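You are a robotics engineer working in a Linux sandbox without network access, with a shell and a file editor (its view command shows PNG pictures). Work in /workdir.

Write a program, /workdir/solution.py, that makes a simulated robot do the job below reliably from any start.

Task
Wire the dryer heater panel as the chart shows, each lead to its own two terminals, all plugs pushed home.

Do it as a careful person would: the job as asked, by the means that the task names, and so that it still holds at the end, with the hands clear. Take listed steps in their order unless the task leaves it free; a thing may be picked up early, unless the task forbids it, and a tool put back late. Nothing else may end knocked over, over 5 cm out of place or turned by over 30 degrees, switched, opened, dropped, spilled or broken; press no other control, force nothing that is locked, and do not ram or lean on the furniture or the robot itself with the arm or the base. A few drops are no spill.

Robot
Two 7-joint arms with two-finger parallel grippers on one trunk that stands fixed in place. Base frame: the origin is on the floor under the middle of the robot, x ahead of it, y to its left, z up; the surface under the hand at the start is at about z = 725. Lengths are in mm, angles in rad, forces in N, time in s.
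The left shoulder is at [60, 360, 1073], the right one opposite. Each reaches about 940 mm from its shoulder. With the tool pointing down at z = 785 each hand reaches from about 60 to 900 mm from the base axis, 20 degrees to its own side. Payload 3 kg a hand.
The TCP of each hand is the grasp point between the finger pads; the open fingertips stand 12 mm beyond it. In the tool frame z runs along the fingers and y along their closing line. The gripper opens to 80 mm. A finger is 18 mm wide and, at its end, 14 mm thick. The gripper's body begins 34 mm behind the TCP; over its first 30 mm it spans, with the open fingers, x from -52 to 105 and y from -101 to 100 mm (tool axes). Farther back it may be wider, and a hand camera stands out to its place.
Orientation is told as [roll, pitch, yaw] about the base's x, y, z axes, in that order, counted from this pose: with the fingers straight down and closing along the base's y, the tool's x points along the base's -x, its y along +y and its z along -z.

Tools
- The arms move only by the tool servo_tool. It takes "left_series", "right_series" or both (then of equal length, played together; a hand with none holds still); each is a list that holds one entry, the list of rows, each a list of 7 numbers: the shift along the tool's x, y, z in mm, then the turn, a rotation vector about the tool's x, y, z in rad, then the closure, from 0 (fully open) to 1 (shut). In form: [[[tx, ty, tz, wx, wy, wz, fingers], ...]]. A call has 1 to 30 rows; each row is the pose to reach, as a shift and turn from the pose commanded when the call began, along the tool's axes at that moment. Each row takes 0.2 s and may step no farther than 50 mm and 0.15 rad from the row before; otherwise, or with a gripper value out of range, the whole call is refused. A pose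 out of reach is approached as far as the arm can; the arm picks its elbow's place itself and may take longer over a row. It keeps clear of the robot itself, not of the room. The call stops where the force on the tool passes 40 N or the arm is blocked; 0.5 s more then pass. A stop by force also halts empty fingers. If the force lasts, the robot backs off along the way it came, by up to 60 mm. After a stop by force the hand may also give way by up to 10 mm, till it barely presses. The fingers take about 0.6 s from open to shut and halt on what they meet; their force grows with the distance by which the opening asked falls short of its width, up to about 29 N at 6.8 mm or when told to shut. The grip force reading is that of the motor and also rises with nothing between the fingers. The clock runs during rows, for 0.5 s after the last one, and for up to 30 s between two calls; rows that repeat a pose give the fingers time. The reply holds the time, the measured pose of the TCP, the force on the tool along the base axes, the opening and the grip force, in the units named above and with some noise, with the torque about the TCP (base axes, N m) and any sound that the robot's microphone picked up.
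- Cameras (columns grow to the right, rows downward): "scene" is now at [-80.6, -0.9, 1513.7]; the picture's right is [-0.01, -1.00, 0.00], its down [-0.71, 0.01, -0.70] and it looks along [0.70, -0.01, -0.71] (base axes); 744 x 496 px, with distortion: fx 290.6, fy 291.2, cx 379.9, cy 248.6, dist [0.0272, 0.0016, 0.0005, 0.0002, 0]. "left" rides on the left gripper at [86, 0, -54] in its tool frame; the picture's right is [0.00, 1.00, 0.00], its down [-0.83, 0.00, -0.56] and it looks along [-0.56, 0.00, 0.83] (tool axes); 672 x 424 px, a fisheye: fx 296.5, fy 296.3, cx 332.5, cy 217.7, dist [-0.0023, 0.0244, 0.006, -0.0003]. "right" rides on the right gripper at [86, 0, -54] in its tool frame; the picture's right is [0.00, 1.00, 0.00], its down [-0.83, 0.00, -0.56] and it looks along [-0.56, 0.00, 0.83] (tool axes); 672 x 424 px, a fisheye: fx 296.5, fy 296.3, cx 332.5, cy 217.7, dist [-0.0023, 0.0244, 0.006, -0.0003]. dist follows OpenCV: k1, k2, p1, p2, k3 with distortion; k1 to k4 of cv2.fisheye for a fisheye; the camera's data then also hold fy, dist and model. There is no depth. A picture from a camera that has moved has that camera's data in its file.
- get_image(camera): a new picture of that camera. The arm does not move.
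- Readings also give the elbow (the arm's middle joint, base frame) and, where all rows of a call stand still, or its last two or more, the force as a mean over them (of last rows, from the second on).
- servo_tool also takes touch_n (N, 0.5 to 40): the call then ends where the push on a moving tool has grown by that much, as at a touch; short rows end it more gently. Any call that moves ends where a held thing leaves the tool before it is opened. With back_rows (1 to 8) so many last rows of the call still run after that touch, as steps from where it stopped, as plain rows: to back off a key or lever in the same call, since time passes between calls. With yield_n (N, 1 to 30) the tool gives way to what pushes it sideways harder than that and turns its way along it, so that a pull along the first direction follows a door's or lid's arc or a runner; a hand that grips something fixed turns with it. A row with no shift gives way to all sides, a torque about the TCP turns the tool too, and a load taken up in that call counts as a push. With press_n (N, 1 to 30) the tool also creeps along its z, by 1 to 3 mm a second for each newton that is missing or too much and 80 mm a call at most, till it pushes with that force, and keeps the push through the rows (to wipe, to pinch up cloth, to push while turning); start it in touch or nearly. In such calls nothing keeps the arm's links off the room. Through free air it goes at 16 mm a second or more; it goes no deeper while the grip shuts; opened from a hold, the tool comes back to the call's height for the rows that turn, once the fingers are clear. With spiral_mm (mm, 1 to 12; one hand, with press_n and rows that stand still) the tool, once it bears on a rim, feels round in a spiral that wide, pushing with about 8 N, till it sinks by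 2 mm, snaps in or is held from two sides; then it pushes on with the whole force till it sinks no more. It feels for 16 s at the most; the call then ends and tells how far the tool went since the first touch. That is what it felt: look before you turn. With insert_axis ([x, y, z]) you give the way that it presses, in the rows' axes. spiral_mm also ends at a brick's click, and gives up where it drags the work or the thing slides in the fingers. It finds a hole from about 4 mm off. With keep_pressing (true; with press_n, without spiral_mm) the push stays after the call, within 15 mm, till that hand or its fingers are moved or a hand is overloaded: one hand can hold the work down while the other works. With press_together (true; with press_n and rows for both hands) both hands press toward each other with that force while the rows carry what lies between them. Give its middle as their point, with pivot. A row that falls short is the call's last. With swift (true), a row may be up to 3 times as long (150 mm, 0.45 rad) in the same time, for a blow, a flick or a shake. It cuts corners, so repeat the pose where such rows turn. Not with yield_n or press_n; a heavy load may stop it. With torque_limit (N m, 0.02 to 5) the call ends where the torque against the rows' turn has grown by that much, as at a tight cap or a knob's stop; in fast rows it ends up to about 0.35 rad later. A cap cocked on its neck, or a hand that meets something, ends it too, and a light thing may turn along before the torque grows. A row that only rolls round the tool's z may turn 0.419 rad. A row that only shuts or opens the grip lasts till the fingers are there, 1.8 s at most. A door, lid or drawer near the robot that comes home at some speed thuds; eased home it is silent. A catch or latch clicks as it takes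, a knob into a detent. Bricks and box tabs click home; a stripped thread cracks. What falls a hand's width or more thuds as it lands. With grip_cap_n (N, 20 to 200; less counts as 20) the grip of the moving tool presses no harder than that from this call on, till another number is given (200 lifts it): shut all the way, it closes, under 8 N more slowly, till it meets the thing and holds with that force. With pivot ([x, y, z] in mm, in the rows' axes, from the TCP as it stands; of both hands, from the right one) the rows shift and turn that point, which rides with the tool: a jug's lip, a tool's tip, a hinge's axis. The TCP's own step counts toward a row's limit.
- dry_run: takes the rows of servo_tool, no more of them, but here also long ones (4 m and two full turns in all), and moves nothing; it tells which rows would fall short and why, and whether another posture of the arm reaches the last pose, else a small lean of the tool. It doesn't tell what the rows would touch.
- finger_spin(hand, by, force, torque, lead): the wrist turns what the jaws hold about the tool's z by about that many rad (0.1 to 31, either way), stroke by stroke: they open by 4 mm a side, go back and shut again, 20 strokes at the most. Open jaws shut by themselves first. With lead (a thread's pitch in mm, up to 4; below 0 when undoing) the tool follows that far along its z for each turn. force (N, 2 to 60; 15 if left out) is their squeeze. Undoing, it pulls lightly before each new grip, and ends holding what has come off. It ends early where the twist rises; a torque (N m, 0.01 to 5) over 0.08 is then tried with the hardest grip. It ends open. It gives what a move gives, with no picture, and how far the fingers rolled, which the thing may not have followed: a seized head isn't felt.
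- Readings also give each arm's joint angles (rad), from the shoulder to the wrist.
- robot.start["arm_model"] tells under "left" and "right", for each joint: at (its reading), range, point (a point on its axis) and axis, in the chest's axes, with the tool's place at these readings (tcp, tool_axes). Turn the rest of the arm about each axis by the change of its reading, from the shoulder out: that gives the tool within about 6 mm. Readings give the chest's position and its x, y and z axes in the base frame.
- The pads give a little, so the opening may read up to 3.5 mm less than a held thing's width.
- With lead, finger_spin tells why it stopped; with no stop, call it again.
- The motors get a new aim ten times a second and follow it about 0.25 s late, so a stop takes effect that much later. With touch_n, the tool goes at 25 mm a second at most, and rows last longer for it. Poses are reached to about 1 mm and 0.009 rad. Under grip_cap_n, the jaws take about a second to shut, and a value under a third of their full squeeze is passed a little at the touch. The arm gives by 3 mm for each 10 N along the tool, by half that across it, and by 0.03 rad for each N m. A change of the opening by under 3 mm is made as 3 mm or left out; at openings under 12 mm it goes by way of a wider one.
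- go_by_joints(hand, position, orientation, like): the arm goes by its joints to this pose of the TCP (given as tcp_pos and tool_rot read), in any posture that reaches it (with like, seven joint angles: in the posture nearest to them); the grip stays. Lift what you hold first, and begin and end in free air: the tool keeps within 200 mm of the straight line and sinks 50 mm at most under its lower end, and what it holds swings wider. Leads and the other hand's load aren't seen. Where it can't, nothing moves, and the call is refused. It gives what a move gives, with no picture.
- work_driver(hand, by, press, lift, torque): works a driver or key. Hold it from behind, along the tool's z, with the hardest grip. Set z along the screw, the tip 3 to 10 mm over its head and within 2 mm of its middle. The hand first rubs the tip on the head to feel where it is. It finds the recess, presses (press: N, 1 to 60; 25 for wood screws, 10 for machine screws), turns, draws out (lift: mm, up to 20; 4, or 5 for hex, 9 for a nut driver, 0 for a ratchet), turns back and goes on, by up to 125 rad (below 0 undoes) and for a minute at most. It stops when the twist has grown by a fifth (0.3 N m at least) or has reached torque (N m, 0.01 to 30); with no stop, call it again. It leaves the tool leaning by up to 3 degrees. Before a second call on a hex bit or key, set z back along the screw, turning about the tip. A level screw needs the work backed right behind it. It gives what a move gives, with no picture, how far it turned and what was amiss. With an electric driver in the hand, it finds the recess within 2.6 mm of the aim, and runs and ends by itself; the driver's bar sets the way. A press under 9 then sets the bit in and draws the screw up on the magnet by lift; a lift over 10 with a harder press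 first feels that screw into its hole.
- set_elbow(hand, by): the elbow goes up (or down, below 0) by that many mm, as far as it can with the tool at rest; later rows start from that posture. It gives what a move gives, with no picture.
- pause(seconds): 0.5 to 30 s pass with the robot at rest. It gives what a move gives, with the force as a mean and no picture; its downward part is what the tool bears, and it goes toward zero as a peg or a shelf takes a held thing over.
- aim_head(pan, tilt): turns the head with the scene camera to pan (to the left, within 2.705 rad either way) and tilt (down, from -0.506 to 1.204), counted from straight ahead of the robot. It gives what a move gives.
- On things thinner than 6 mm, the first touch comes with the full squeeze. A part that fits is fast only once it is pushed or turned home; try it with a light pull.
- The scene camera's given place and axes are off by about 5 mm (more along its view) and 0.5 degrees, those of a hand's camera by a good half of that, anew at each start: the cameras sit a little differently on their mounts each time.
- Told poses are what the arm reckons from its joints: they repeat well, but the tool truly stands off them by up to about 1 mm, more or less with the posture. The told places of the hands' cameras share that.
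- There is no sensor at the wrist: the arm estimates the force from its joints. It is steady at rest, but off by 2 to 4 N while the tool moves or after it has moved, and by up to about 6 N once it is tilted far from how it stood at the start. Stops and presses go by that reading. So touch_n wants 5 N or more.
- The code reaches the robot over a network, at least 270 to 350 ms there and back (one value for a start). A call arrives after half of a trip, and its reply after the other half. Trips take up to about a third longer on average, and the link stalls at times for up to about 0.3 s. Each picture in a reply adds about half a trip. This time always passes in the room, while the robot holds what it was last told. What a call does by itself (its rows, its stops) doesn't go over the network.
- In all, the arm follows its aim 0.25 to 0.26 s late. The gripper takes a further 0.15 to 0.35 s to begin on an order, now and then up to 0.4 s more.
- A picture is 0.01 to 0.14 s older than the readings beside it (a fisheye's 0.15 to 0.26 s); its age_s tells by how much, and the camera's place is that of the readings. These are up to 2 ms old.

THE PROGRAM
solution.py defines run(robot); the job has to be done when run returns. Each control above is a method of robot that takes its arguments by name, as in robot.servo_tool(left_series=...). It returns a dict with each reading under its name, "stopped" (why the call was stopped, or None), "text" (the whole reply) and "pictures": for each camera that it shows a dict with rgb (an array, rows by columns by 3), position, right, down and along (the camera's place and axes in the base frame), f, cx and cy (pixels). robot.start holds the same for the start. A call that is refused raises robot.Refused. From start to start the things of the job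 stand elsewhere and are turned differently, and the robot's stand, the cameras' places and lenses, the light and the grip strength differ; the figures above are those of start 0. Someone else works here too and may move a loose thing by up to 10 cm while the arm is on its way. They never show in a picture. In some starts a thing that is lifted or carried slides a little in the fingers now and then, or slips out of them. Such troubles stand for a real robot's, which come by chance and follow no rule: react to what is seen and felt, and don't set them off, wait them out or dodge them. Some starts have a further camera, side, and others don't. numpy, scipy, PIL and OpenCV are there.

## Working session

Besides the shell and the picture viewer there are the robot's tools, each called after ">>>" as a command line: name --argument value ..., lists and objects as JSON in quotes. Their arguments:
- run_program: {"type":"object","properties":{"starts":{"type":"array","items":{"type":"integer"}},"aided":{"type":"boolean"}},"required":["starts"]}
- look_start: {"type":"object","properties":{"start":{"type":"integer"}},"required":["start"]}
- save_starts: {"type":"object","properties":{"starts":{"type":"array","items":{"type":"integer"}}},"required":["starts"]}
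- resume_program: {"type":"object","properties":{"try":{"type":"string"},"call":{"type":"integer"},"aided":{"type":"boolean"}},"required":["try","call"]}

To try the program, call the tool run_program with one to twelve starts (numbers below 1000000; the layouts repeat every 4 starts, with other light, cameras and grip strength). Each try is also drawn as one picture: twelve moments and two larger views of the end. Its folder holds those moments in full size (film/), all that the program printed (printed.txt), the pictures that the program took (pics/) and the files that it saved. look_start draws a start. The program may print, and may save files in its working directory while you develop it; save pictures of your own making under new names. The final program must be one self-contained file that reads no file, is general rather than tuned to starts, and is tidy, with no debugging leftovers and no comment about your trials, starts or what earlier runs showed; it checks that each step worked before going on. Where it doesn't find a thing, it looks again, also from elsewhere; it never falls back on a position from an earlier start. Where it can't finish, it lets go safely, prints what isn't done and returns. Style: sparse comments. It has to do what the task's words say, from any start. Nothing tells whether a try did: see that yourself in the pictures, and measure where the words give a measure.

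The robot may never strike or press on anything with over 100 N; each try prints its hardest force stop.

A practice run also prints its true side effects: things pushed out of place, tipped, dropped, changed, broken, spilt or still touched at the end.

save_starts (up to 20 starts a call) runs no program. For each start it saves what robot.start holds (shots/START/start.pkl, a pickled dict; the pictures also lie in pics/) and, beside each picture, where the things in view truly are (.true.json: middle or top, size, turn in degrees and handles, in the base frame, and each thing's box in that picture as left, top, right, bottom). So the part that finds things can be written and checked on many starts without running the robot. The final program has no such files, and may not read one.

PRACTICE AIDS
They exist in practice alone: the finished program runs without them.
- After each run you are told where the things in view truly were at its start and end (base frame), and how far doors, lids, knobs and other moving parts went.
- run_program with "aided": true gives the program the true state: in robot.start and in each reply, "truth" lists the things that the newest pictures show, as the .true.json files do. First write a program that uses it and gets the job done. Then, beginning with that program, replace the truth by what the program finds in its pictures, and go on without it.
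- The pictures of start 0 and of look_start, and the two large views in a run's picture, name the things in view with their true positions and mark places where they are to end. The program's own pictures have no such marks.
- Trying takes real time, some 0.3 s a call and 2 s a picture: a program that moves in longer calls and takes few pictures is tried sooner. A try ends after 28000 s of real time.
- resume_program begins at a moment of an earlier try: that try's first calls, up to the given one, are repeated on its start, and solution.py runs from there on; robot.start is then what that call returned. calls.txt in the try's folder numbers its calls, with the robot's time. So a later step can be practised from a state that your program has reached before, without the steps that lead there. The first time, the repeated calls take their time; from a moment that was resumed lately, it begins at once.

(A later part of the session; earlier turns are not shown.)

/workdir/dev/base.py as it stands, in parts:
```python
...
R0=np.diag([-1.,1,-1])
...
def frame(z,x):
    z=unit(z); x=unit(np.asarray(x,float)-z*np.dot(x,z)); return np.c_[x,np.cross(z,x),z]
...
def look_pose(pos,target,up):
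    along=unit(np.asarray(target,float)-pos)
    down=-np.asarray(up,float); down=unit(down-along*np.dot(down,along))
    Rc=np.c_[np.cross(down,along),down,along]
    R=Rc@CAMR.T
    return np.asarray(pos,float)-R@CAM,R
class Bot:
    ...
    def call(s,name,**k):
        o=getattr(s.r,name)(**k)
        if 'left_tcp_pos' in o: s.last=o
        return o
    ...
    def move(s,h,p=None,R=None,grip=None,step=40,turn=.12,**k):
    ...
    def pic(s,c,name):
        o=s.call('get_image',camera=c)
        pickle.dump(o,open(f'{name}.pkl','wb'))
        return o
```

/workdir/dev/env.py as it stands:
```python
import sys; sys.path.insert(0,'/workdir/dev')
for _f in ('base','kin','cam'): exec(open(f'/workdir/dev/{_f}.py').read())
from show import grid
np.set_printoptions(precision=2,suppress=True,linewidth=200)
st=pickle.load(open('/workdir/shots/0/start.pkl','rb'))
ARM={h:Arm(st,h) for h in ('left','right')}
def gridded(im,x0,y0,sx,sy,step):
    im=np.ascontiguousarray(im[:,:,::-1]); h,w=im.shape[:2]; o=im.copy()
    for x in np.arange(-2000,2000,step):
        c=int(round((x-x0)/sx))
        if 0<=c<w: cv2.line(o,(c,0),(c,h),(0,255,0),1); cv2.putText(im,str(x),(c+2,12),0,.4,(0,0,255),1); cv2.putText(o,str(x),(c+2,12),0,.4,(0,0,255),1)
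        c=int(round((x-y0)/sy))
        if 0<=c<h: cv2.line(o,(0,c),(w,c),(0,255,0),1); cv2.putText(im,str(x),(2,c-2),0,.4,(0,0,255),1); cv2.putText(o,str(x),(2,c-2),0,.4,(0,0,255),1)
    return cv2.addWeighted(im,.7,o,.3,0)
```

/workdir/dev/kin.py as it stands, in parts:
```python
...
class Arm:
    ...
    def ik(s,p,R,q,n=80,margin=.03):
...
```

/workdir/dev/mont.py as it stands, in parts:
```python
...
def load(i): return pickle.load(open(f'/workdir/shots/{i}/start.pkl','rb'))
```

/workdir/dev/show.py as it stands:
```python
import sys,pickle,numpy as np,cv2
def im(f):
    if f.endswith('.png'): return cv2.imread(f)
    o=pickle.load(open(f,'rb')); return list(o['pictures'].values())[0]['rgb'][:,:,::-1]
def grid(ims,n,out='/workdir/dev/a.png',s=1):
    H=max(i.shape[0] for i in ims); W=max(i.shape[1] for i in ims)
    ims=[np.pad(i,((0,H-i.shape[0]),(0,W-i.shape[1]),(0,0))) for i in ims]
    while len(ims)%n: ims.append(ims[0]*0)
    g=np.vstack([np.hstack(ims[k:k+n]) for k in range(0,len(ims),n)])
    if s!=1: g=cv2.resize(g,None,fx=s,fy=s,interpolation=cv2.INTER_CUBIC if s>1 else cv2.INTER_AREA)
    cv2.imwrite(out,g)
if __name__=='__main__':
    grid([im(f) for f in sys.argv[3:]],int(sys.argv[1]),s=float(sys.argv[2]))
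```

View /workdir/dev/a.png

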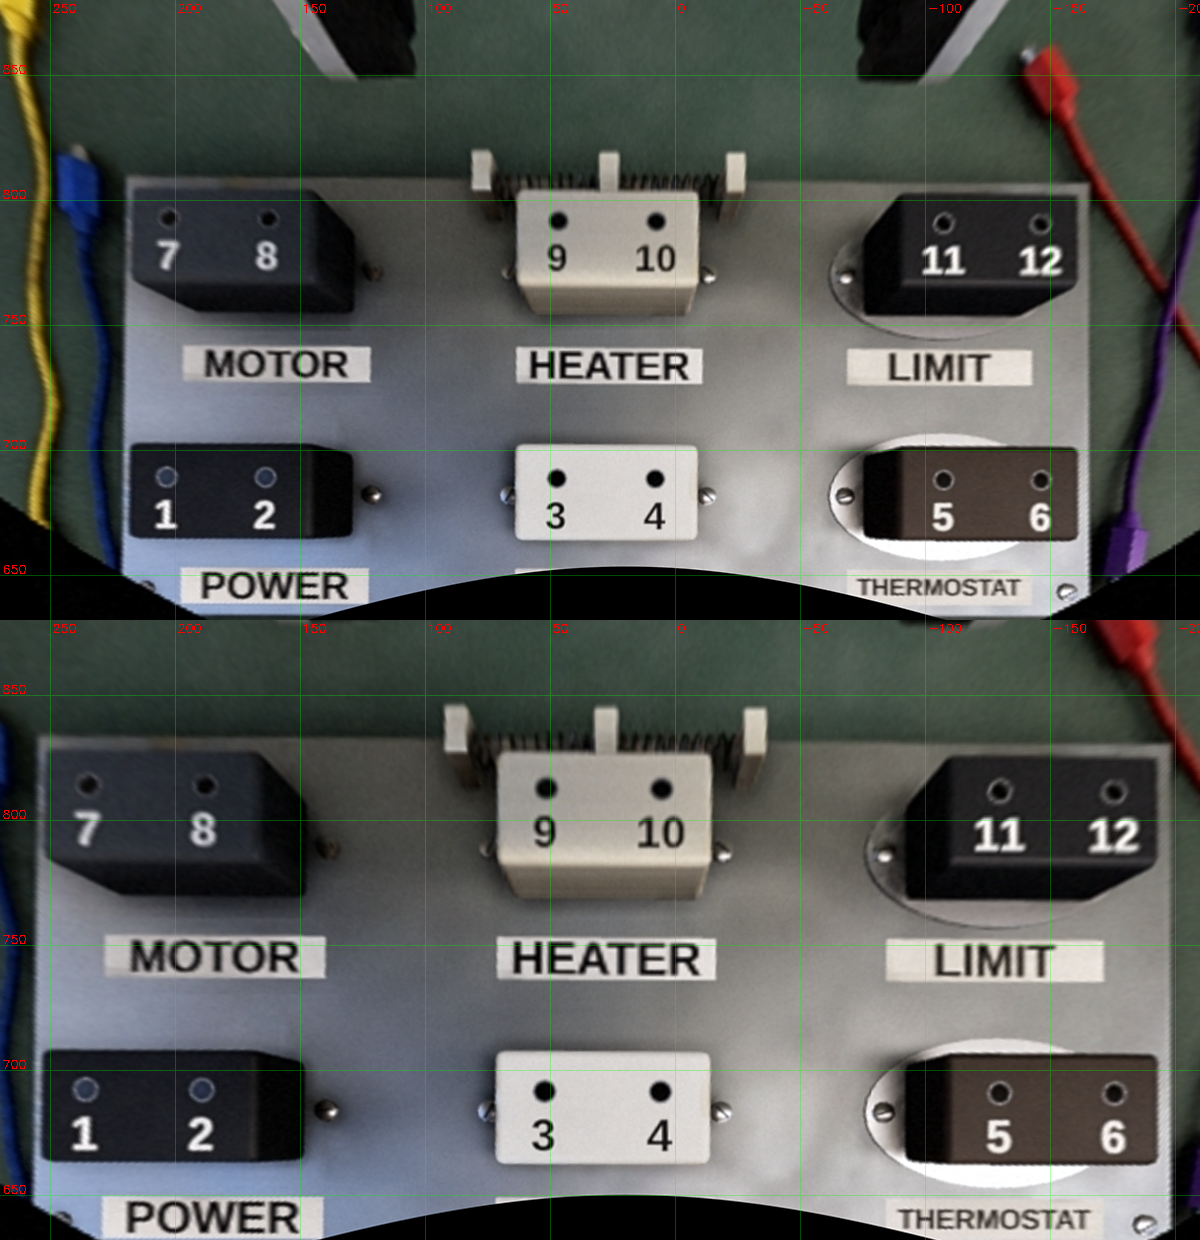

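View /workdir/dev/b.png

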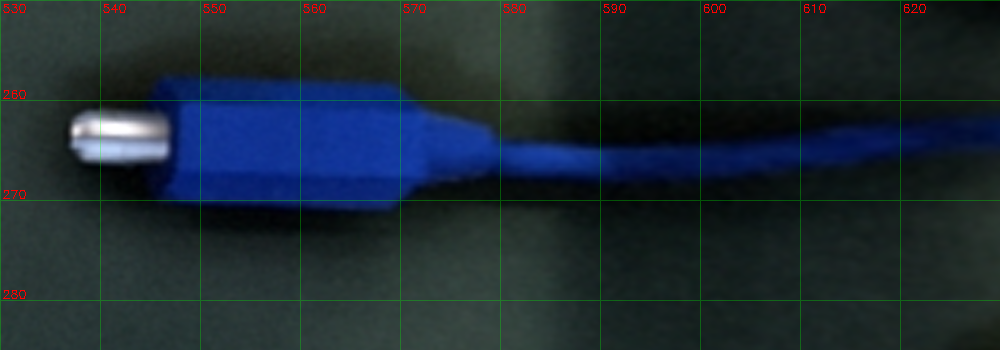

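```bash
cd /workdir; cat > dev/t2.py <<'E'
exec(open('/workdir/dev/env.py').read())
UP=np.array([0,0,1.])
def hd(a): return np.array([np.cos(np.radians(a)),np.sin(np.radians(a)),0])
def reach(h,p,R):
    A=ARM[h]; rng=np.random.default_rng(0)
    for k in range(4):
        q0=A.at if k==0 else np.clip(A.at+rng.normal(size=7)*[.3,.4,.5,.5,1,.6,1.5],A.lo+.1,A.hi-.1)
        q=A.ik(p,R,q0,60)
        if q is not None: return q
def insR(a,th,side):
    th=np.radians(th); z=-UP*np.sin(th)+hd(a)*np.cos(th); return frame(z,-UP*side)
def graspR(a,th,side):
    th=np.radians(th); z=-UP*np.cos(th)+hd(a)*np.sin(th); return frame(z,hd(a)*side)
if __name__=='__main__':
  ys=[196,158,46,8,-104,-142]
  for side,th in((1,45),(-1,33)):
    print('side',side,'yaws -180..165')
    for r,x in enumerate((688,788)):
      for i,y in enumerate(ys):
        print(r*6+i+1,*[h[0]+' '+''.join('#' if reach(h,np.array([x,y,780.]),insR(a,th,side)) is not None else '.' for a in range(-180,180,15)) for h in ARM],sep='\t')
    for x in (550,600,650,700,800,900):
      for y in (0,150,300,430):
        print((x,y),'L',''.join('#' if reach('left',np.array([x,y,741.]),graspR(a,th,side)) is not None else '.' for a in range(-180,180,15)),end='   ')
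      print()
E
time python3 dev/t2.py
```

```text
side 1 yaws -180..165
1	l .###################....	r ...........#########....
2	l ..##################....	r ..........##########....
3	l ...################.....	r ........##############..
4	l ...###############......	r .......###############..
5	l ....############........	r ......#################.
6	l .....##########.........	r .....##################.
7	l .....##############.....	r ........................
8	l .....#############......	r .............###........
9	l .....############.......	r ..........#########.....
10	l ......##########........	r .........##########.....
11	l .......#######..........	r ........############....
12	l ........#####...........	r .......#############....
(550, 0) L ########################   (550, 150) L ########################   (550, 300) L ########################   (550, 430) L ########################   
(600, 0) L ####################....   (600, 150) L ########################   (600, 300) L ########################   (600, 430) L ########################   
(650, 0) L ..#################.....   (650, 150) L #######################.   (650, 300) L ########################   (650, 430) L ########################   
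(700, 0) L ....##############......   (700, 150) L ..##################....   (700, 300) L ..####################..   (700, 430) L ...####################.   
(800, 0) L ......#####.###.........   (800, 150) L .....#############......   (800, 300) L .....##############.....   (800, 430) L ......##############....   
(900, 0) L ........................   (900, 150) L .........##.##..........   (900, 300) L ........########........   (900, 430) L .........########.......   
side -1 yaws -180..165
1	l ...########.########....	r ...........#..######....
2	l ...########.########....	r ..........##..######....
3	l ...###############......	r ........#############...
4	l ....##############......	r ........#############...
5	l ....############........	r ......################..
6	l .....##########.........	r .....#################..
7	l .....#############......	r ........................
8	l .....#############......	r ................#.......
9	l .....###########........	r ..........##..#####.....
10	l ......##########........	r .........###.######.....
11	l .......####.##..........	r ........############....
12	l .......###..#...........	r .......#############....
(550, 0) L ####################....   (550, 150) L #####################...   (550, 300) L ######################..   (550, 430) L #######################.   
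(600, 0) L ###################.....   (600, 150) L #####################...   (600, 300) L ######################..   (600, 430) L #######################.   
(650, 0) L .##################.....   (650, 150) L ####################....   (650, 300) L ######################..   (650, 430) L #######################.   
(700, 0) L ...###############......   (700, 150) L ####################....   (700, 300) L #####################...   (700, 430) L ######################..   
(800, 0) L ......#########.........   (800, 150) L .....#############......   (800, 300) L .....###############....   (800, 430) L .....###############....   
(900, 0) L ........................   (900, 150) L .........#####..........   (900, 300) L .........#######........   (900, 430) L .........#######........   
real	0m46.760s
user	0m46.800s
sys	0m0.027s
```

```bash
cd /workdir; cat > dev/geo.py <<'E'
UP=np.array([0,0,1.])
def hd(a): return np.array([np.cos(np.radians(a)),np.sin(np.radians(a)),0])
def insR(a,th=45,side=1):
    th=np.radians(th); z=-UP*np.sin(th)+hd(a)*np.cos(th); return frame(z,-UP*side)
def graspR(a,th=45,side=1):
    th=np.radians(th); z=-UP*np.cos(th)+hd(a)*np.sin(th); return frame(z,hd(a)*side)
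def brief(tag,o,h):
    extra=[l for l in o['text'].split('\n') if not any(l.startswith(k) for k in('t:','left_','right_','chest','head','left joints','right joints'))]
    print(tag,'t',o['t'],o[h+'_tcp_pos'],'F',o[h+'_contact_force'],'T',o[h+'_wrist_torque'],'gap',o[h+'_finger_gap'],o[h+'_gripper_force'],o['stopped'],extra)
E
cat > dev/e3.py <<'E'
def run(robot):
    b=Bot(robot); h='left'
    p,R=look_pose(np.array([520,-60,880.]),[640,200,760],[0,0,-1]); b.move('right',p,R)
    a=-178; d=hd(a); c=np.array([559,267,725.]); R=graspR(a)
    g=c-6.1*d+UP*15.6
    brief('over',b.move(h,g+UP*60,R,grip=.65),h); b.pic(h,'p0')
    brief('near',b.move(h,g+UP*10,R),h)
    brief('down',b.move(h,g-UP*3,R,touch_n=6,step=2),h); b.pic(h,'p1'); b.pic('right','r1')
    brief('down',b.move(h,g,R),h)
    brief('shut',b.move(h,grip=1),h); b.pic(h,'p2')
    brief('lift',b.move(h,g+UP*50,R),h); b.pic(h,'p3'); b.pic('right','r3')
    brief('lift',b.move(h,g+UP*150+[30,0,0],R0),h); b.pic(h,'p4'); b.pic('right','r4')
    brief('lift',b.move(h,g+UP*150+[30,0,0],insR(0)),h); b.pic(h,'p5'); b.pic('right','r5')
    brief('lift',b.move(h,g+UP*300+[30,0,0],insR(0)),h); b.pic(h,'p6'); b.pic('right','r6')
E
cat dev/base.py dev/kin.py dev/geo.py dev/e3.py > solution.py
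```

```text
(no output)
```

>>> run_program --starts '[0]' --aided true

```text
start 0: the program ran to its end; ended at 27 s after 22 calls; force stops 0; side effects: heater blue lead a is still touched; picture: runs/005_start0/film.png
truly, at the start (base frame, mm): red lead middle [766.0, -244.0, 728.0]; red plug middle [640.0, -283.0, 730.0], turned -173.0 degrees; red plug middle [882.0, -177.0, 730.0], turned -150.0 degrees; orange lead middle [742.0, 393.0, 728.0]; orange plug middle [609.0, 413.0, 730.0], turned 178.0 degrees; orange plug middle [875.0, 374.0, 730.0], turned 164.0 degrees; yellow lead middle [787.0, 302.0, 728.0]; yellow plug middle [652.0, 296.0, 730.0], turned -171.0 degrees; yellow plug middle [921.0, 309.0, 730.0], turned 176.0 degrees; blue lead middle [694.0, 272.0, 728.0]; blue plug middle [559.0, 267.0, 730.0], turned -170.0 degrees; blue plug middle [828.0, 278.0, 730.0], turned 177.0 degrees; purple lead middle [790.0, -241.0, 729.0]; purple plug middle [658.0, -212.0, 730.0], turned 160.0 degrees; purple plug middle [923.0, -261.0, 730.0], turned -174.0 degrees; white lead middle [792.0, -363.0, 728.0]
truly, at the end (base frame, mm): red lead middle [766.0, -244.0, 728.0]; red plug middle [640.0, -283.0, 730.0], turned -173.0 degrees; red plug middle [882.0, -177.0, 730.0], turned -150.0 degrees; orange lead middle [742.0, 393.0, 728.0]; orange plug middle [609.0, 413.0, 730.0], turned 178.0 degrees; orange plug middle [875.0, 374.0, 730.0], turned 164.0 degrees; yellow lead middle [787.0, 302.0, 728.0]; yellow plug middle [652.0, 296.0, 730.0], turned -171.0 degrees; yellow plug middle [921.0, 309.0, 730.0], turned 176.0 degrees; blue lead middle [647.0, 268.0, 987.0]; blue plug middle [604.0, 268.0, 1033.0], turned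 0.0 degrees; blue plug middle [671.0, 269.0, 858.0], turned -5.0 degrees; purple lead middle [790.0, -241.0, 729.0]; purple plug middle [658.0, -212.0, 730.0], turned 160.0 degrees; purple plug middle [923.0, -261.0, 730.0], turned -174.0 degrees; white lead middle [792.0, -363.0, 728.0]
over t 5.4 [566.1, 266.9, 801.4] F [-3.4, -0.8, 0.5] T [0.2, -0.4, 0.09] gap 28.5 0.1 None []
near t 7.2 [564.4, 267.5, 750.2] F [-4.7, 0.3, 0.7] T [0.0, -0.54, 0.16] gap 28.5 0.0 None []
STOP stopped in row 7 (left hand): the force on the tool changed by as much as was asked; the commanded pose now lies on the row's line, as far along as the tool got
down t 9.7 [564.5, 267.2, 740.3] F [-3.6, 0.5, 0.7] T [0.08, -0.34, 0.1] gap 28.5 0.2 stopped in row 7 (left hand): the force on the tool changed by as much as was asked; the commanded pose now lies on the row's line, as far along as the tool got ["stopped in row 7 (left hand): the force on the tool changed by as much as was asked; the commanded pose now lies on the row's line, as far along as the tool got"]
down t 11.8 [565.0, 267.3, 740.5] F [-3.5, -0.9, -0.4] T [0.13, -0.35, -0.04] gap 28.5 0.0 None []
shut t 13.2 [565.3, 267.4, 740.8] F [-3.5, -0.7, -0.2] T [0.14, -0.41, -0.05] gap 10.9 28.8 None []
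lift t 15.1 [564.5, 267.7, 790.4] F [-4.1, -0.7, 0.0] T [0.23, -0.49, -0.04] gap 10.9 28.8 None []
lift t 18.5 [594.8, 267.1, 891.1] F [-2.3, -0.4, -1.3] T [0.11, -0.3, -0.06] gap 10.9 29.0 None []
lift t 22.1 [596.0, 267.3, 890.5] F [-0.4, -0.7, -0.6] T [-0.09, 0.04, 0.1] gap 10.9 29.0 None []
lift t 25.3 [594.1, 267.0, 1039.8] F [-0.5, 0.7, -0.9] T [-0.14, 0.07, -0.03] gap 10.9 29.3 None []
```

```bash
cd /workdir/runs/005_start0; python3 ../../dev/show.py 3 1 p0.pkl p1.pkl p2.pkl p3.pkl p5.pkl p6.pkl r1.pkl r3.pkl r4.pkl r5.pkl r6.pkl; python3 -c "
import pickle
for f in ['p2','p3','p5','r5','r6']:
  o=pickle.load(open(f+'.pkl','rb')); print(f,[t for t in o['truth'] if 'blue' in t['name']])"
```

```text
p2 [{'name': 'blue lead', 'centre': [693.0, 272.0, 728.0], 'corners': [[808.0, 277.0, 730.0], [808.0, 277.0, 730.0], [578.0, 268.0, 731.0], [578.0, 268.0, 731.0]], 'top_z': 731.0}, {'name': 'blue plug', 'centre': [559.0, 268.0, 731.0], 'size': [11.0, 12.0, 42.0], 'yaw': 92.0, 'tilt': 90, 'foot_top_z': [725.0, 736.0]}, {'name': 'blue plug', 'centre': [828.0, 278.0, 730.0], 'size': [11.0, 12.0, 42.0], 'yaw': 178.0, 'tilt': 90, 'foot_top_z': [725.0, 736.0]}]
p3 [{'name': 'blue lead', 'centre': [688.0, 272.0, 749.0], 'corners': [[800.0, 277.0, 730.0], [800.0, 277.0, 730.0], [578.0, 268.0, 780.0], [578.0, 268.0, 780.0]], 'top_z': 780.0}, {'name': 'blue plug', 'centre': [558.0, 268.0, 780.0], 'size': [11.0, 12.0, 42.0], 'yaw': 97.0, 'tilt': 90, 'foot_top_z': [775.0, 786.0]}, {'name': 'blue plug', 'centre': [820.0, 277.0, 730.0], 'size': [11.0, 12.0, 42.0], 'yaw': -174.0, 'tilt': 90, 'foot_top_z': [725.0, 736.0]}]
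p5 [{'name': 'blue lead', 'centre': [673.0, 269.0, 859.0], 'corners': [[727.0, 271.0, 762.0], [727.0, 271.0, 762.0], [606.0, 268.0, 908.0], [606.0, 267.0, 904.0]], 'top_z': 925.0}, {'name': 'blue plug', 'centre': [606.0, 267.0, 884.0], 'size': [11.0, 12.0, 42.0], 'yaw': 0.0, 'tilt': 1, 'foot_top_z': [863.0, 905.0]}, {'name': 'blue plug', 'centre': [735.0, 272.0, 744.0], 'size': [11.0, 12.0, 42.0], 'yaw': -1.0, 'tilt': 23, 'foot_top_z': [723.0, 766.0]}]
r5 [{'name': 'blue lead', 'centre': [673.0, 269.0, 859.0], 'corners': [[727.0, 271.0, 762.0], [727.0, 271.0, 762.0], [606.0, 268.0, 908.0], [606.0, 267.0, 904.0]], 'top_z': 925.0}, {'name': 'blue plug', 'centre': [606.0, 267.0, 884.0], 'size': [11.0, 12.0, 42.0], 'yaw': 0.0, 'tilt': 1, 'foot_top_z': [863.0, 905.0]}, {'name': 'blue plug', 'centre': [735.0, 272.0, 744.0], 'size': [11.0, 12.0, 42.0], 'yaw': -1.0, 'tilt': 23, 'foot_top_z': [723.0, 766.0]}]
r6 [{'name': 'blue lead', 'centre': [648.0, 268.0, 988.0], 'corners': [[674.0, 270.0, 879.0], [673.0, 270.0, 883.0], [605.0, 268.0, 1057.0], [605.0, 268.0, 1053.0]], 'top_z': 1071.0}, {'name': 'blue plug', 'centre': [604.0, 268.0, 1033.0], 'size': [11.0, 12.0, 42.0], 'yaw': 0.0, 'tilt': 1, 'foot_top_z': [1013.0, 1054.0]}, {'name': 'blue plug', 'centre': [676.0, 270.0, 859.0], 'size': [11.0, 12.0, 42.0], 'yaw': -5.0, 'tilt': 5, 'foot_top_z': [838.0, 880.0]}]
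```

View /workdir/dev/a.png

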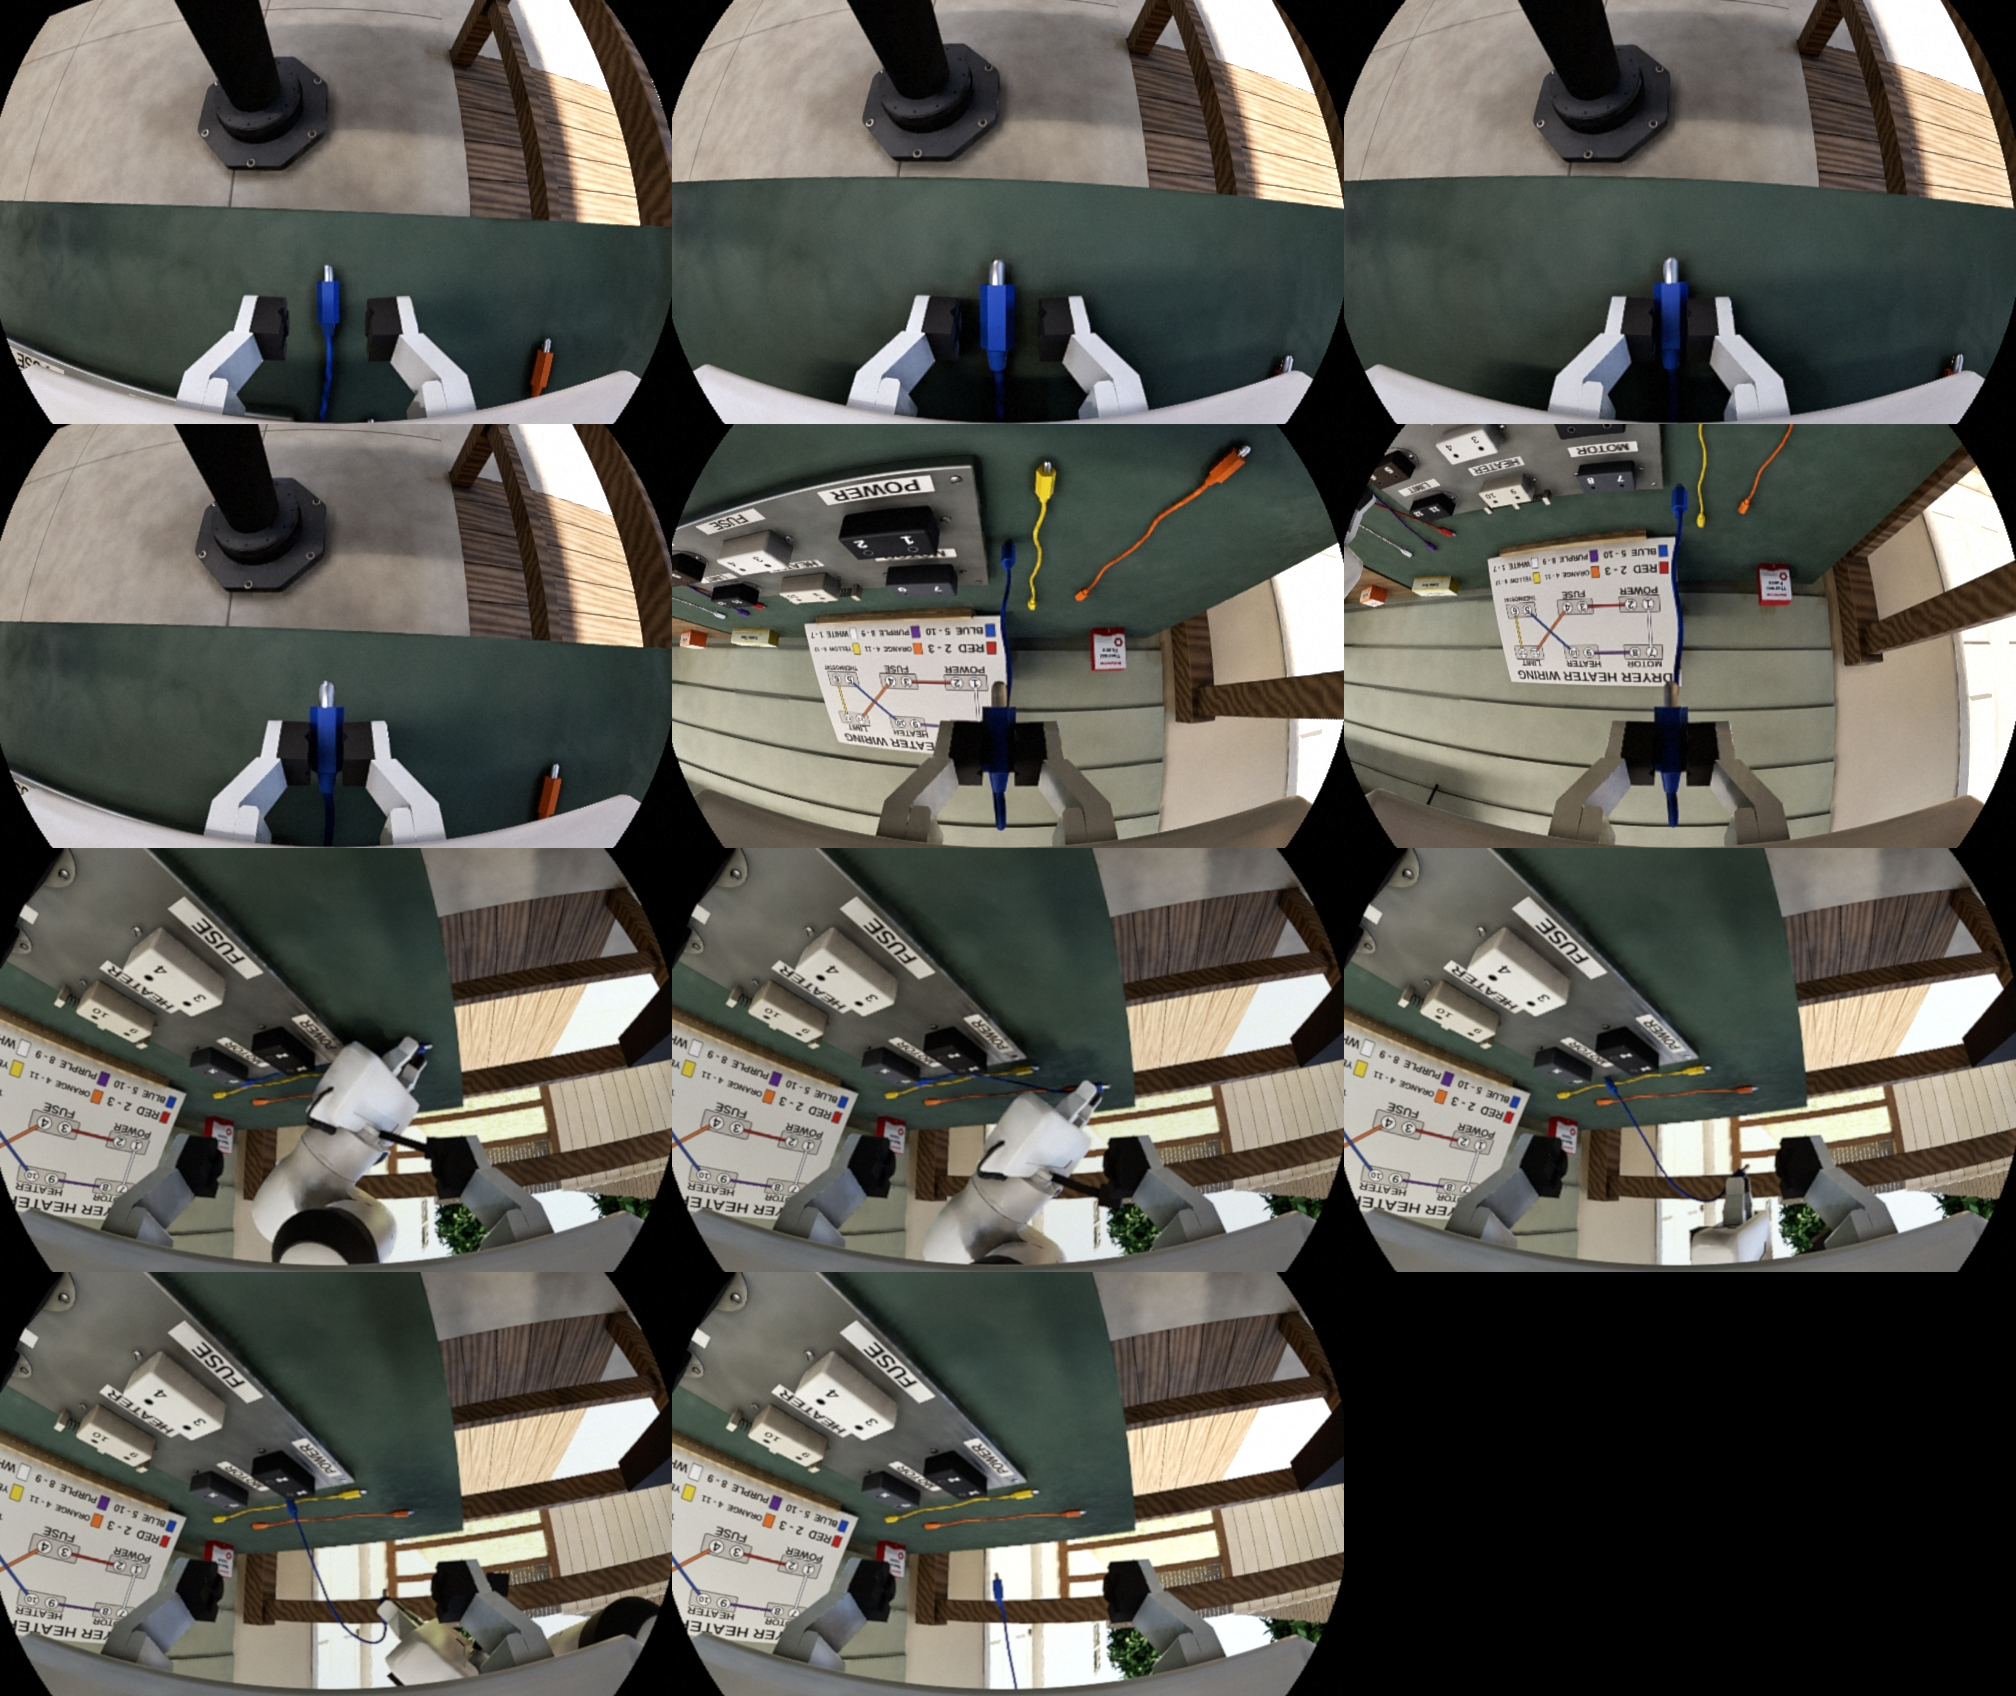

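```bash
cd /workdir; cat > dev/e4.py <<'E'
def plugs(b,h,name,col='blue'):
    o=b.pic(h,name); T=[t for t in o['truth'] if t['name']==col+' plug']
    print(name,[(t['centre'],t['tilt'],t['yaw'],t['foot_top_z']) for t in T]); return T
def run(robot):
    b=Bot(robot); h='left'; r='right'
    b.move(h,[620,90,1000],insR(-80))
    b.move(r,[600,-120,900],insR(70))
    for i in range(4): T=plugs(b,r,f'h{i}')
    b.call('pause',seconds=2); T=plugs(b,r,'h4')
    c=np.array(min(T,key=lambda t:t['centre'][2])['centre'])
    R=insR(70); off=R@np.array([-7.,0,7])-UP*5
    g=c-off
    brief('pre',b.move(r,g-hd(70)*50,R,grip=.5),r); plugs(b,r,'h5'); plugs(b,h,'h6')
    brief('in',b.move(r,g,R,step=10),r); plugs(b,r,'h7')
    brief('shut',b.move(r,grip=1),r); plugs(b,r,'h8'); plugs(b,h,'h9')
    b.move(h,[650,40,900],insR(-80)); plugs(b,r,'h10'); plugs(b,h,'h11')
E
cat dev/base.py dev/kin.py dev/geo.py dev/e4.py > solution.py; cat runs/005_start0/calls.txt | tail -3
```

```text
20 25.3 s servo_tool
21 25.6 s get_image
22 26.2 s get_image
```

>>> resume_program --try "runs/005_start0" --call 19 --aided true

```text
start 0: the program ran to its end; ended at 44 s after 19 calls; force stops 0; side effects: heater blue lead a is still touched; heater blue lead b is still touched; heater blue lead is still touched; picture: runs/006_start0/film.png
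truly, at the start (base frame, mm): red lead middle [766.0, -244.0, 728.0]; red plug middle [640.0, -283.0, 730.0], turned -173.0 degrees; red plug middle [882.0, -177.0, 730.0], turned -150.0 degrees; orange lead middle [742.0, 393.0, 728.0]; orange plug middle [609.0, 413.0, 730.0], turned 178.0 degrees; orange plug middle [875.0, 374.0, 730.0], turned 164.0 degrees; yellow lead middle [787.0, 302.0, 728.0]; yellow plug middle [652.0, 296.0, 730.0], turned -171.0 degrees; yellow plug middle [921.0, 309.0, 730.0], turned 176.0 degrees; blue lead middle [694.0, 272.0, 728.0]; blue plug middle [559.0, 267.0, 730.0], turned -170.0 degrees; blue plug middle [828.0, 278.0, 730.0], turned 177.0 degrees; purple lead middle [790.0, -241.0, 729.0]; purple plug middle [658.0, -212.0, 730.0], turned 160.0 degrees; purple plug middle [923.0, -261.0, 730.0], turned -174.0 degrees; white lead middle [792.0, -363.0, 728.0]
truly, at the end (base frame, mm): red lead middle [766.0, -244.0, 728.0]; red plug middle [640.0, -283.0, 730.0], turned -173.0 degrees; red plug middle [882.0, -177.0, 730.0], turned -150.0 degrees; orange lead middle [742.0, 393.0, 728.0]; orange plug middle [609.0, 413.0, 730.0], turned 178.0 degrees; orange plug middle [875.0, 374.0, 730.0], turned 164.0 degrees; yellow lead middle [787.0, 302.0, 728.0]; yellow plug middle [652.0, 296.0, 730.0], turned -171.0 degrees; blue lead middle [643.0, 59.0, 919.0]; blue plug middle [626.0, 86.0, 955.0], turned -71.0 degrees; blue plug middle [641.0, 67.0, 794.0], turned -63.0 degrees; purple lead middle [790.0, -241.0, 729.0]; purple plug middle [658.0, -212.0, 730.0], turned 160.0 degrees; purple plug middle [923.0, -261.0, 730.0], turned -174.0 degrees; white lead middle [792.0, -363.0, 728.0]; white plug middle [658.0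, -372.0, 730.0], turned -171.0 degrees
h0 [([619.0, 105.0, 977.0], 0, -68.0, [956.0, 997.0]), ([641.0, 56.0, 796.0], 2, -64.0, [775.0, 817.0])]
h1 [([619.0, 105.0, 977.0], 0, -68.0, [956.0, 997.0]), ([641.0, 60.0, 796.0], 1, -64.0, [775.0, 817.0])]
h2 [([619.0, 105.0, 977.0], 0, -68.0, [956.0, 997.0]), ([640.0, 62.0, 795.0], 1, -64.0, [774.0, 816.0])]
h3 [([619.0, 105.0, 977.0], 0, -68.0, [956.0, 997.0]), ([640.0, 64.0, 795.0], 1, -63.0, [774.0, 816.0])]
h4 [([619.0, 105.0, 977.0], 0, -68.0, [956.0, 997.0]), ([640.0, 64.0, 795.0], 1, -63.0, [774.0, 815.0])]
pre t 35.5 [618.9, 8.1, 799.6] F [-0.2, 2.0, -2.5] T [-0.12, -0.05, 0.0] gap 40.2 0.1 None []
h5 [([619.0, 105.0, 977.0], 0, -68.0, [956.0, 998.0]), ([639.0, 67.0, 794.0], 1, -63.0, [773.0, 815.0])]
h6 [([619.0, 105.0, 977.0], 0, -68.0, [956.0, 998.0]), ([639.0, 67.0, 794.0], 1, -63.0, [773.0, 815.0])]
in t 38.4 [637.0, 54.9, 800.4] F [-0.5, 1.3, -3.0] T [0.08, -0.21, -0.09] gap 40.2 0.0 None []
h7 [([619.0, 105.0, 977.0], 0, -68.0, [956.0, 998.0]), ([639.0, 67.0, 794.0], 1, -63.0, [773.0, 815.0])]
shut t 40.6 [637.0, 54.8, 800.0] F [-0.8, 1.1, -3.3] T [0.13, -0.23, -0.11] gap 10.5 28.7 None []
h8 [([619.0, 105.0, 977.0], 0, -68.0, [956.0, 998.0]), ([641.0, 66.0, 794.0], 1, -63.0, [773.0, 815.0])]
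h9 [([619.0, 105.0, 977.0], 0, -68.0, [956.0, 998.0]), ([641.0, 66.0, 794.0], 1, -63.0, [773.0, 815.0])]
h10 [([626.0, 86.0, 955.0], 1, -71.0, [934.0, 976.0]), ([641.0, 67.0, 794.0], 1, -63.0, [773.0, 815.0])]
h11 [([626.0, 86.0, 955.0], 1, -71.0, [935.0, 976.0]), ([641.0, 67.0, 794.0], 1, -63.0, [773.0, 815.0])]
```

```bash
cd /workdir/runs/006_start0; python3 ../../dev/show.py 3 1 h4.pkl h5.pkl h6.pkl h7.pkl h8.pkl h11.pkl; cat calls.txt | tail -22; ls film
```

```text
17 22.1 s servo_tool
18 22.5 s get_image
19 23.0 s get_image
20 26.4 s servo_tool
21 28.0 s servo_tool
22 28.4 s get_image
23 28.9 s get_image
24 29.4 s get_image
25 30.0 s get_image
26 33.0 s pause
27 33.3 s get_image
28 35.5 s servo_tool
29 35.8 s get_image
30 36.3 s get_image
31 38.4 s servo_tool
32 38.8 s get_image
33 40.6 s servo_tool
34 41.0 s get_image
35 41.6 s get_image
36 42.8 s servo_tool
37 43.2 s get_image
38 43.7 s get_image
00_0s.png
01_5s.png
02_11s.png
03_11s.png
04_16s.png
05_22s.png
06_28s.png
07_33s.png
08_38s.png
09_38s.png
10_44s.png
11_44s.png
```

View /workdir/dev/a.png

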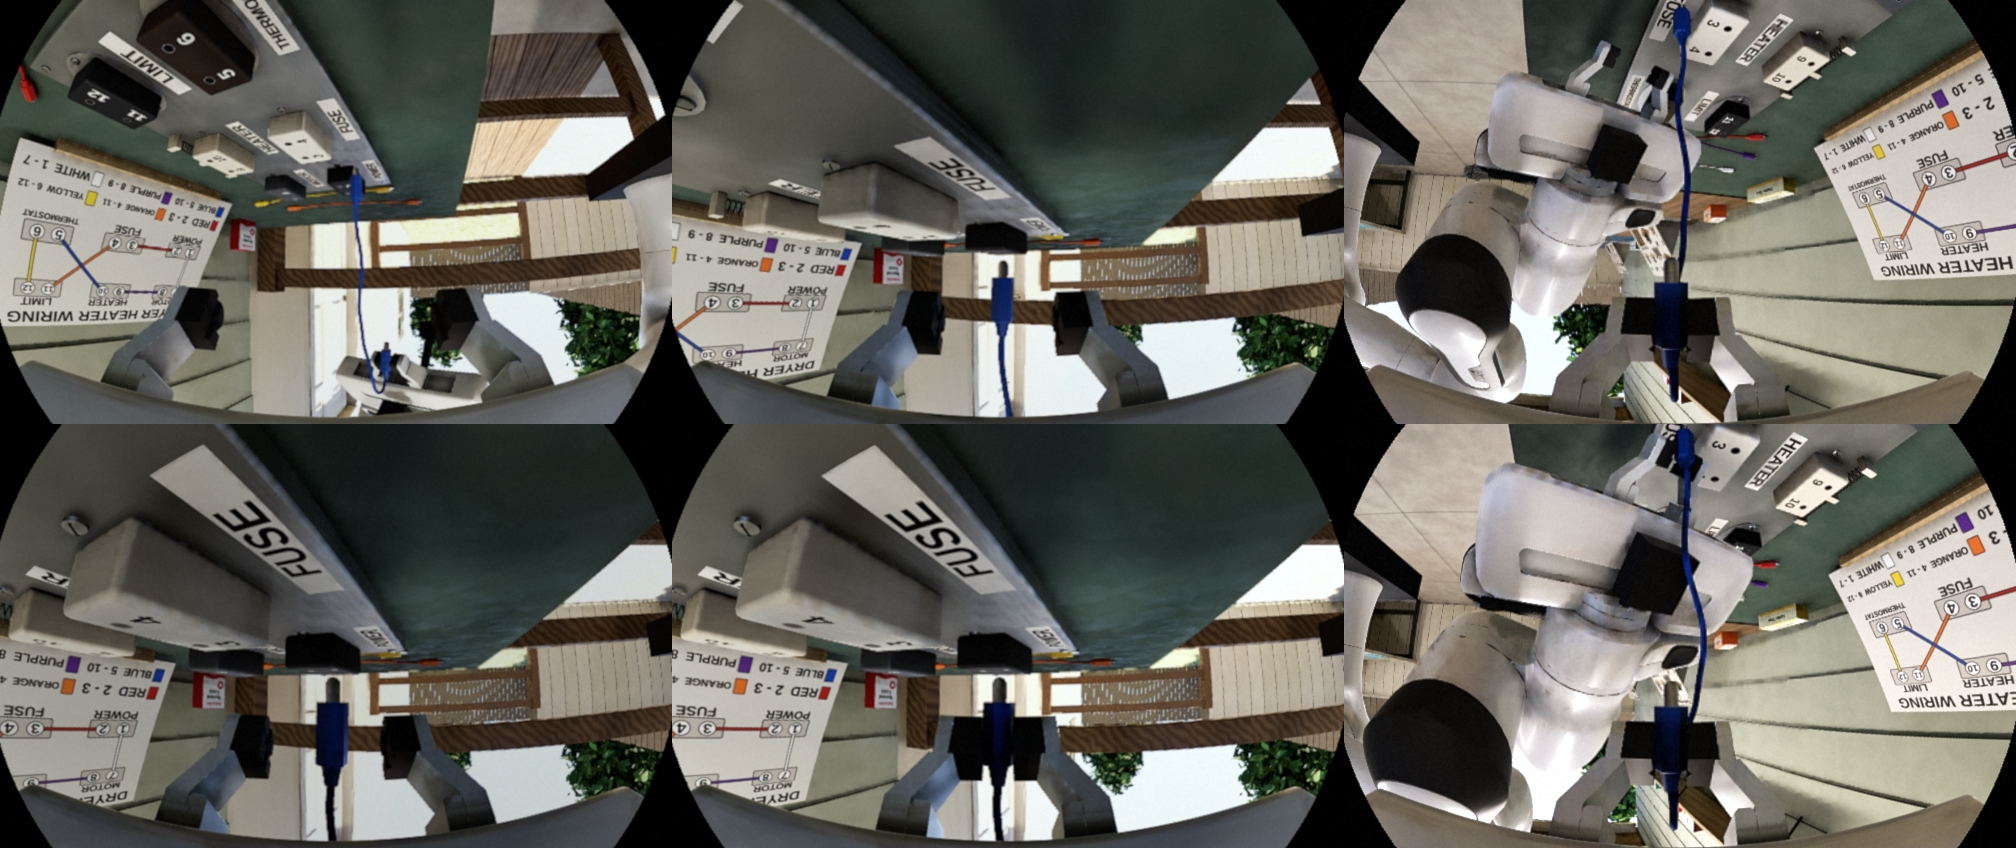

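View /workdir/runs/006_start0/film.png

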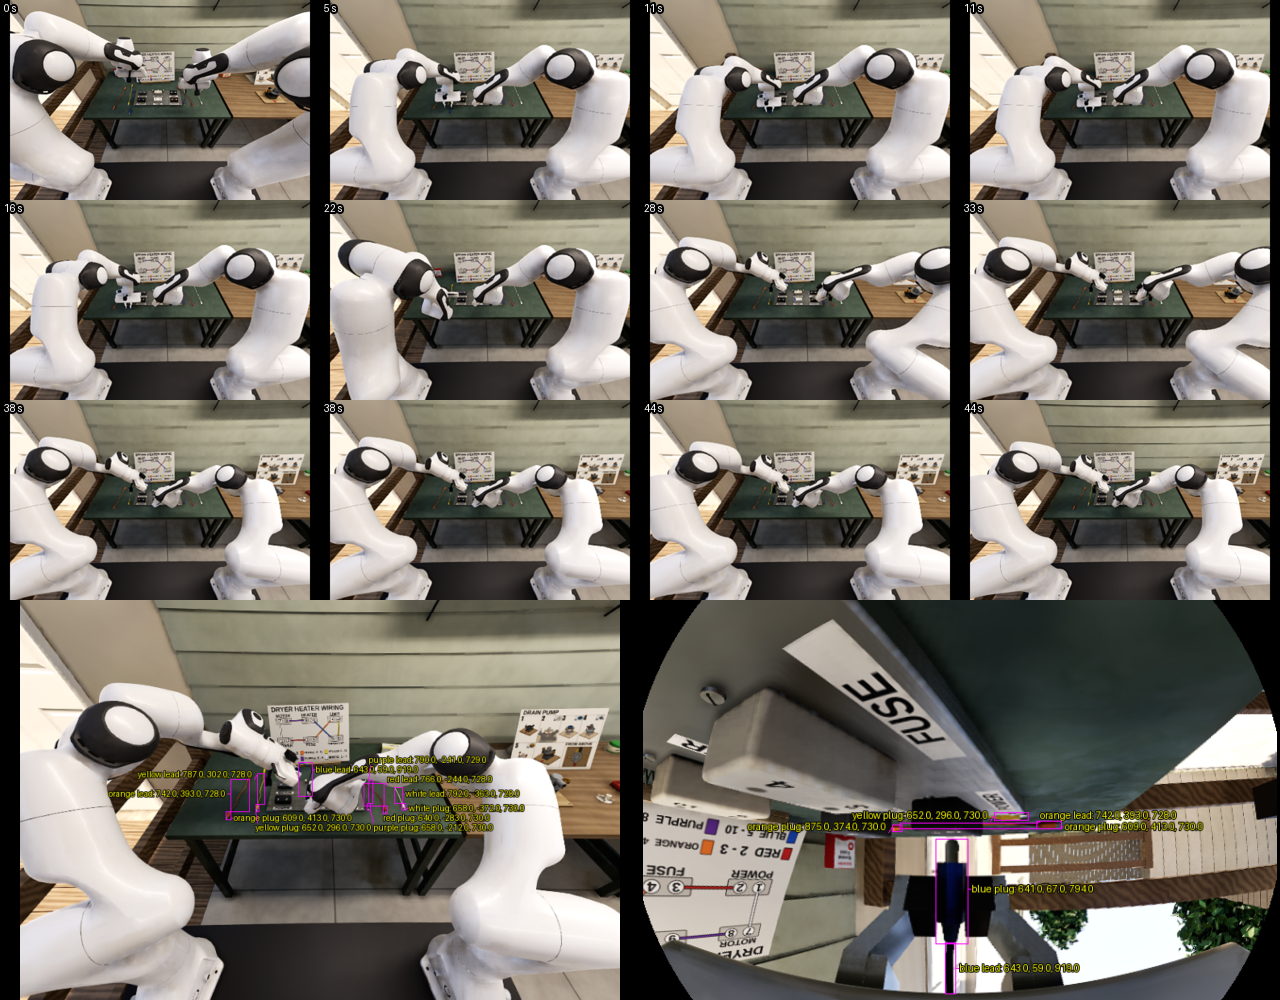

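```bash
cd /workdir; cat > dev/e5.py <<'E'
def plugs(b,h,name,col='blue'):
    o=b.pic(h,name); T=[t for t in o['truth'] if t['name']==col+' plug']
    print(name,[(t['centre'],t['tilt'],t['yaw'],t['foot_top_z']) for t in T]); return T
def run(robot):
    b=Bot(robot); h='left'; r='right'
    print(b.move(h,[650,40,900],insR(-80))['text'])
    brief('a',b.move(h,[650,130,900],insR(-80)),h)
    brief('a',b.move(h,[650,100,900],insR(-80)),h)
    brief('a',b.move(h,[650,80,900],insR(-80)),h)
    brief('a',b.move(h,[650,160,830],insR(-80)),h)
    brief('a',b.move(h,[650,130,830],insR(-80)),h)
    brief('a',b.move(h,[650,100,830],insR(-80)),h)
    plugs(b,h,'k0');plugs(b,r,'k1')
E
cat dev/base.py dev/kin.py dev/geo.py dev/e5.py > solution.py
```

```text
(no output)
```

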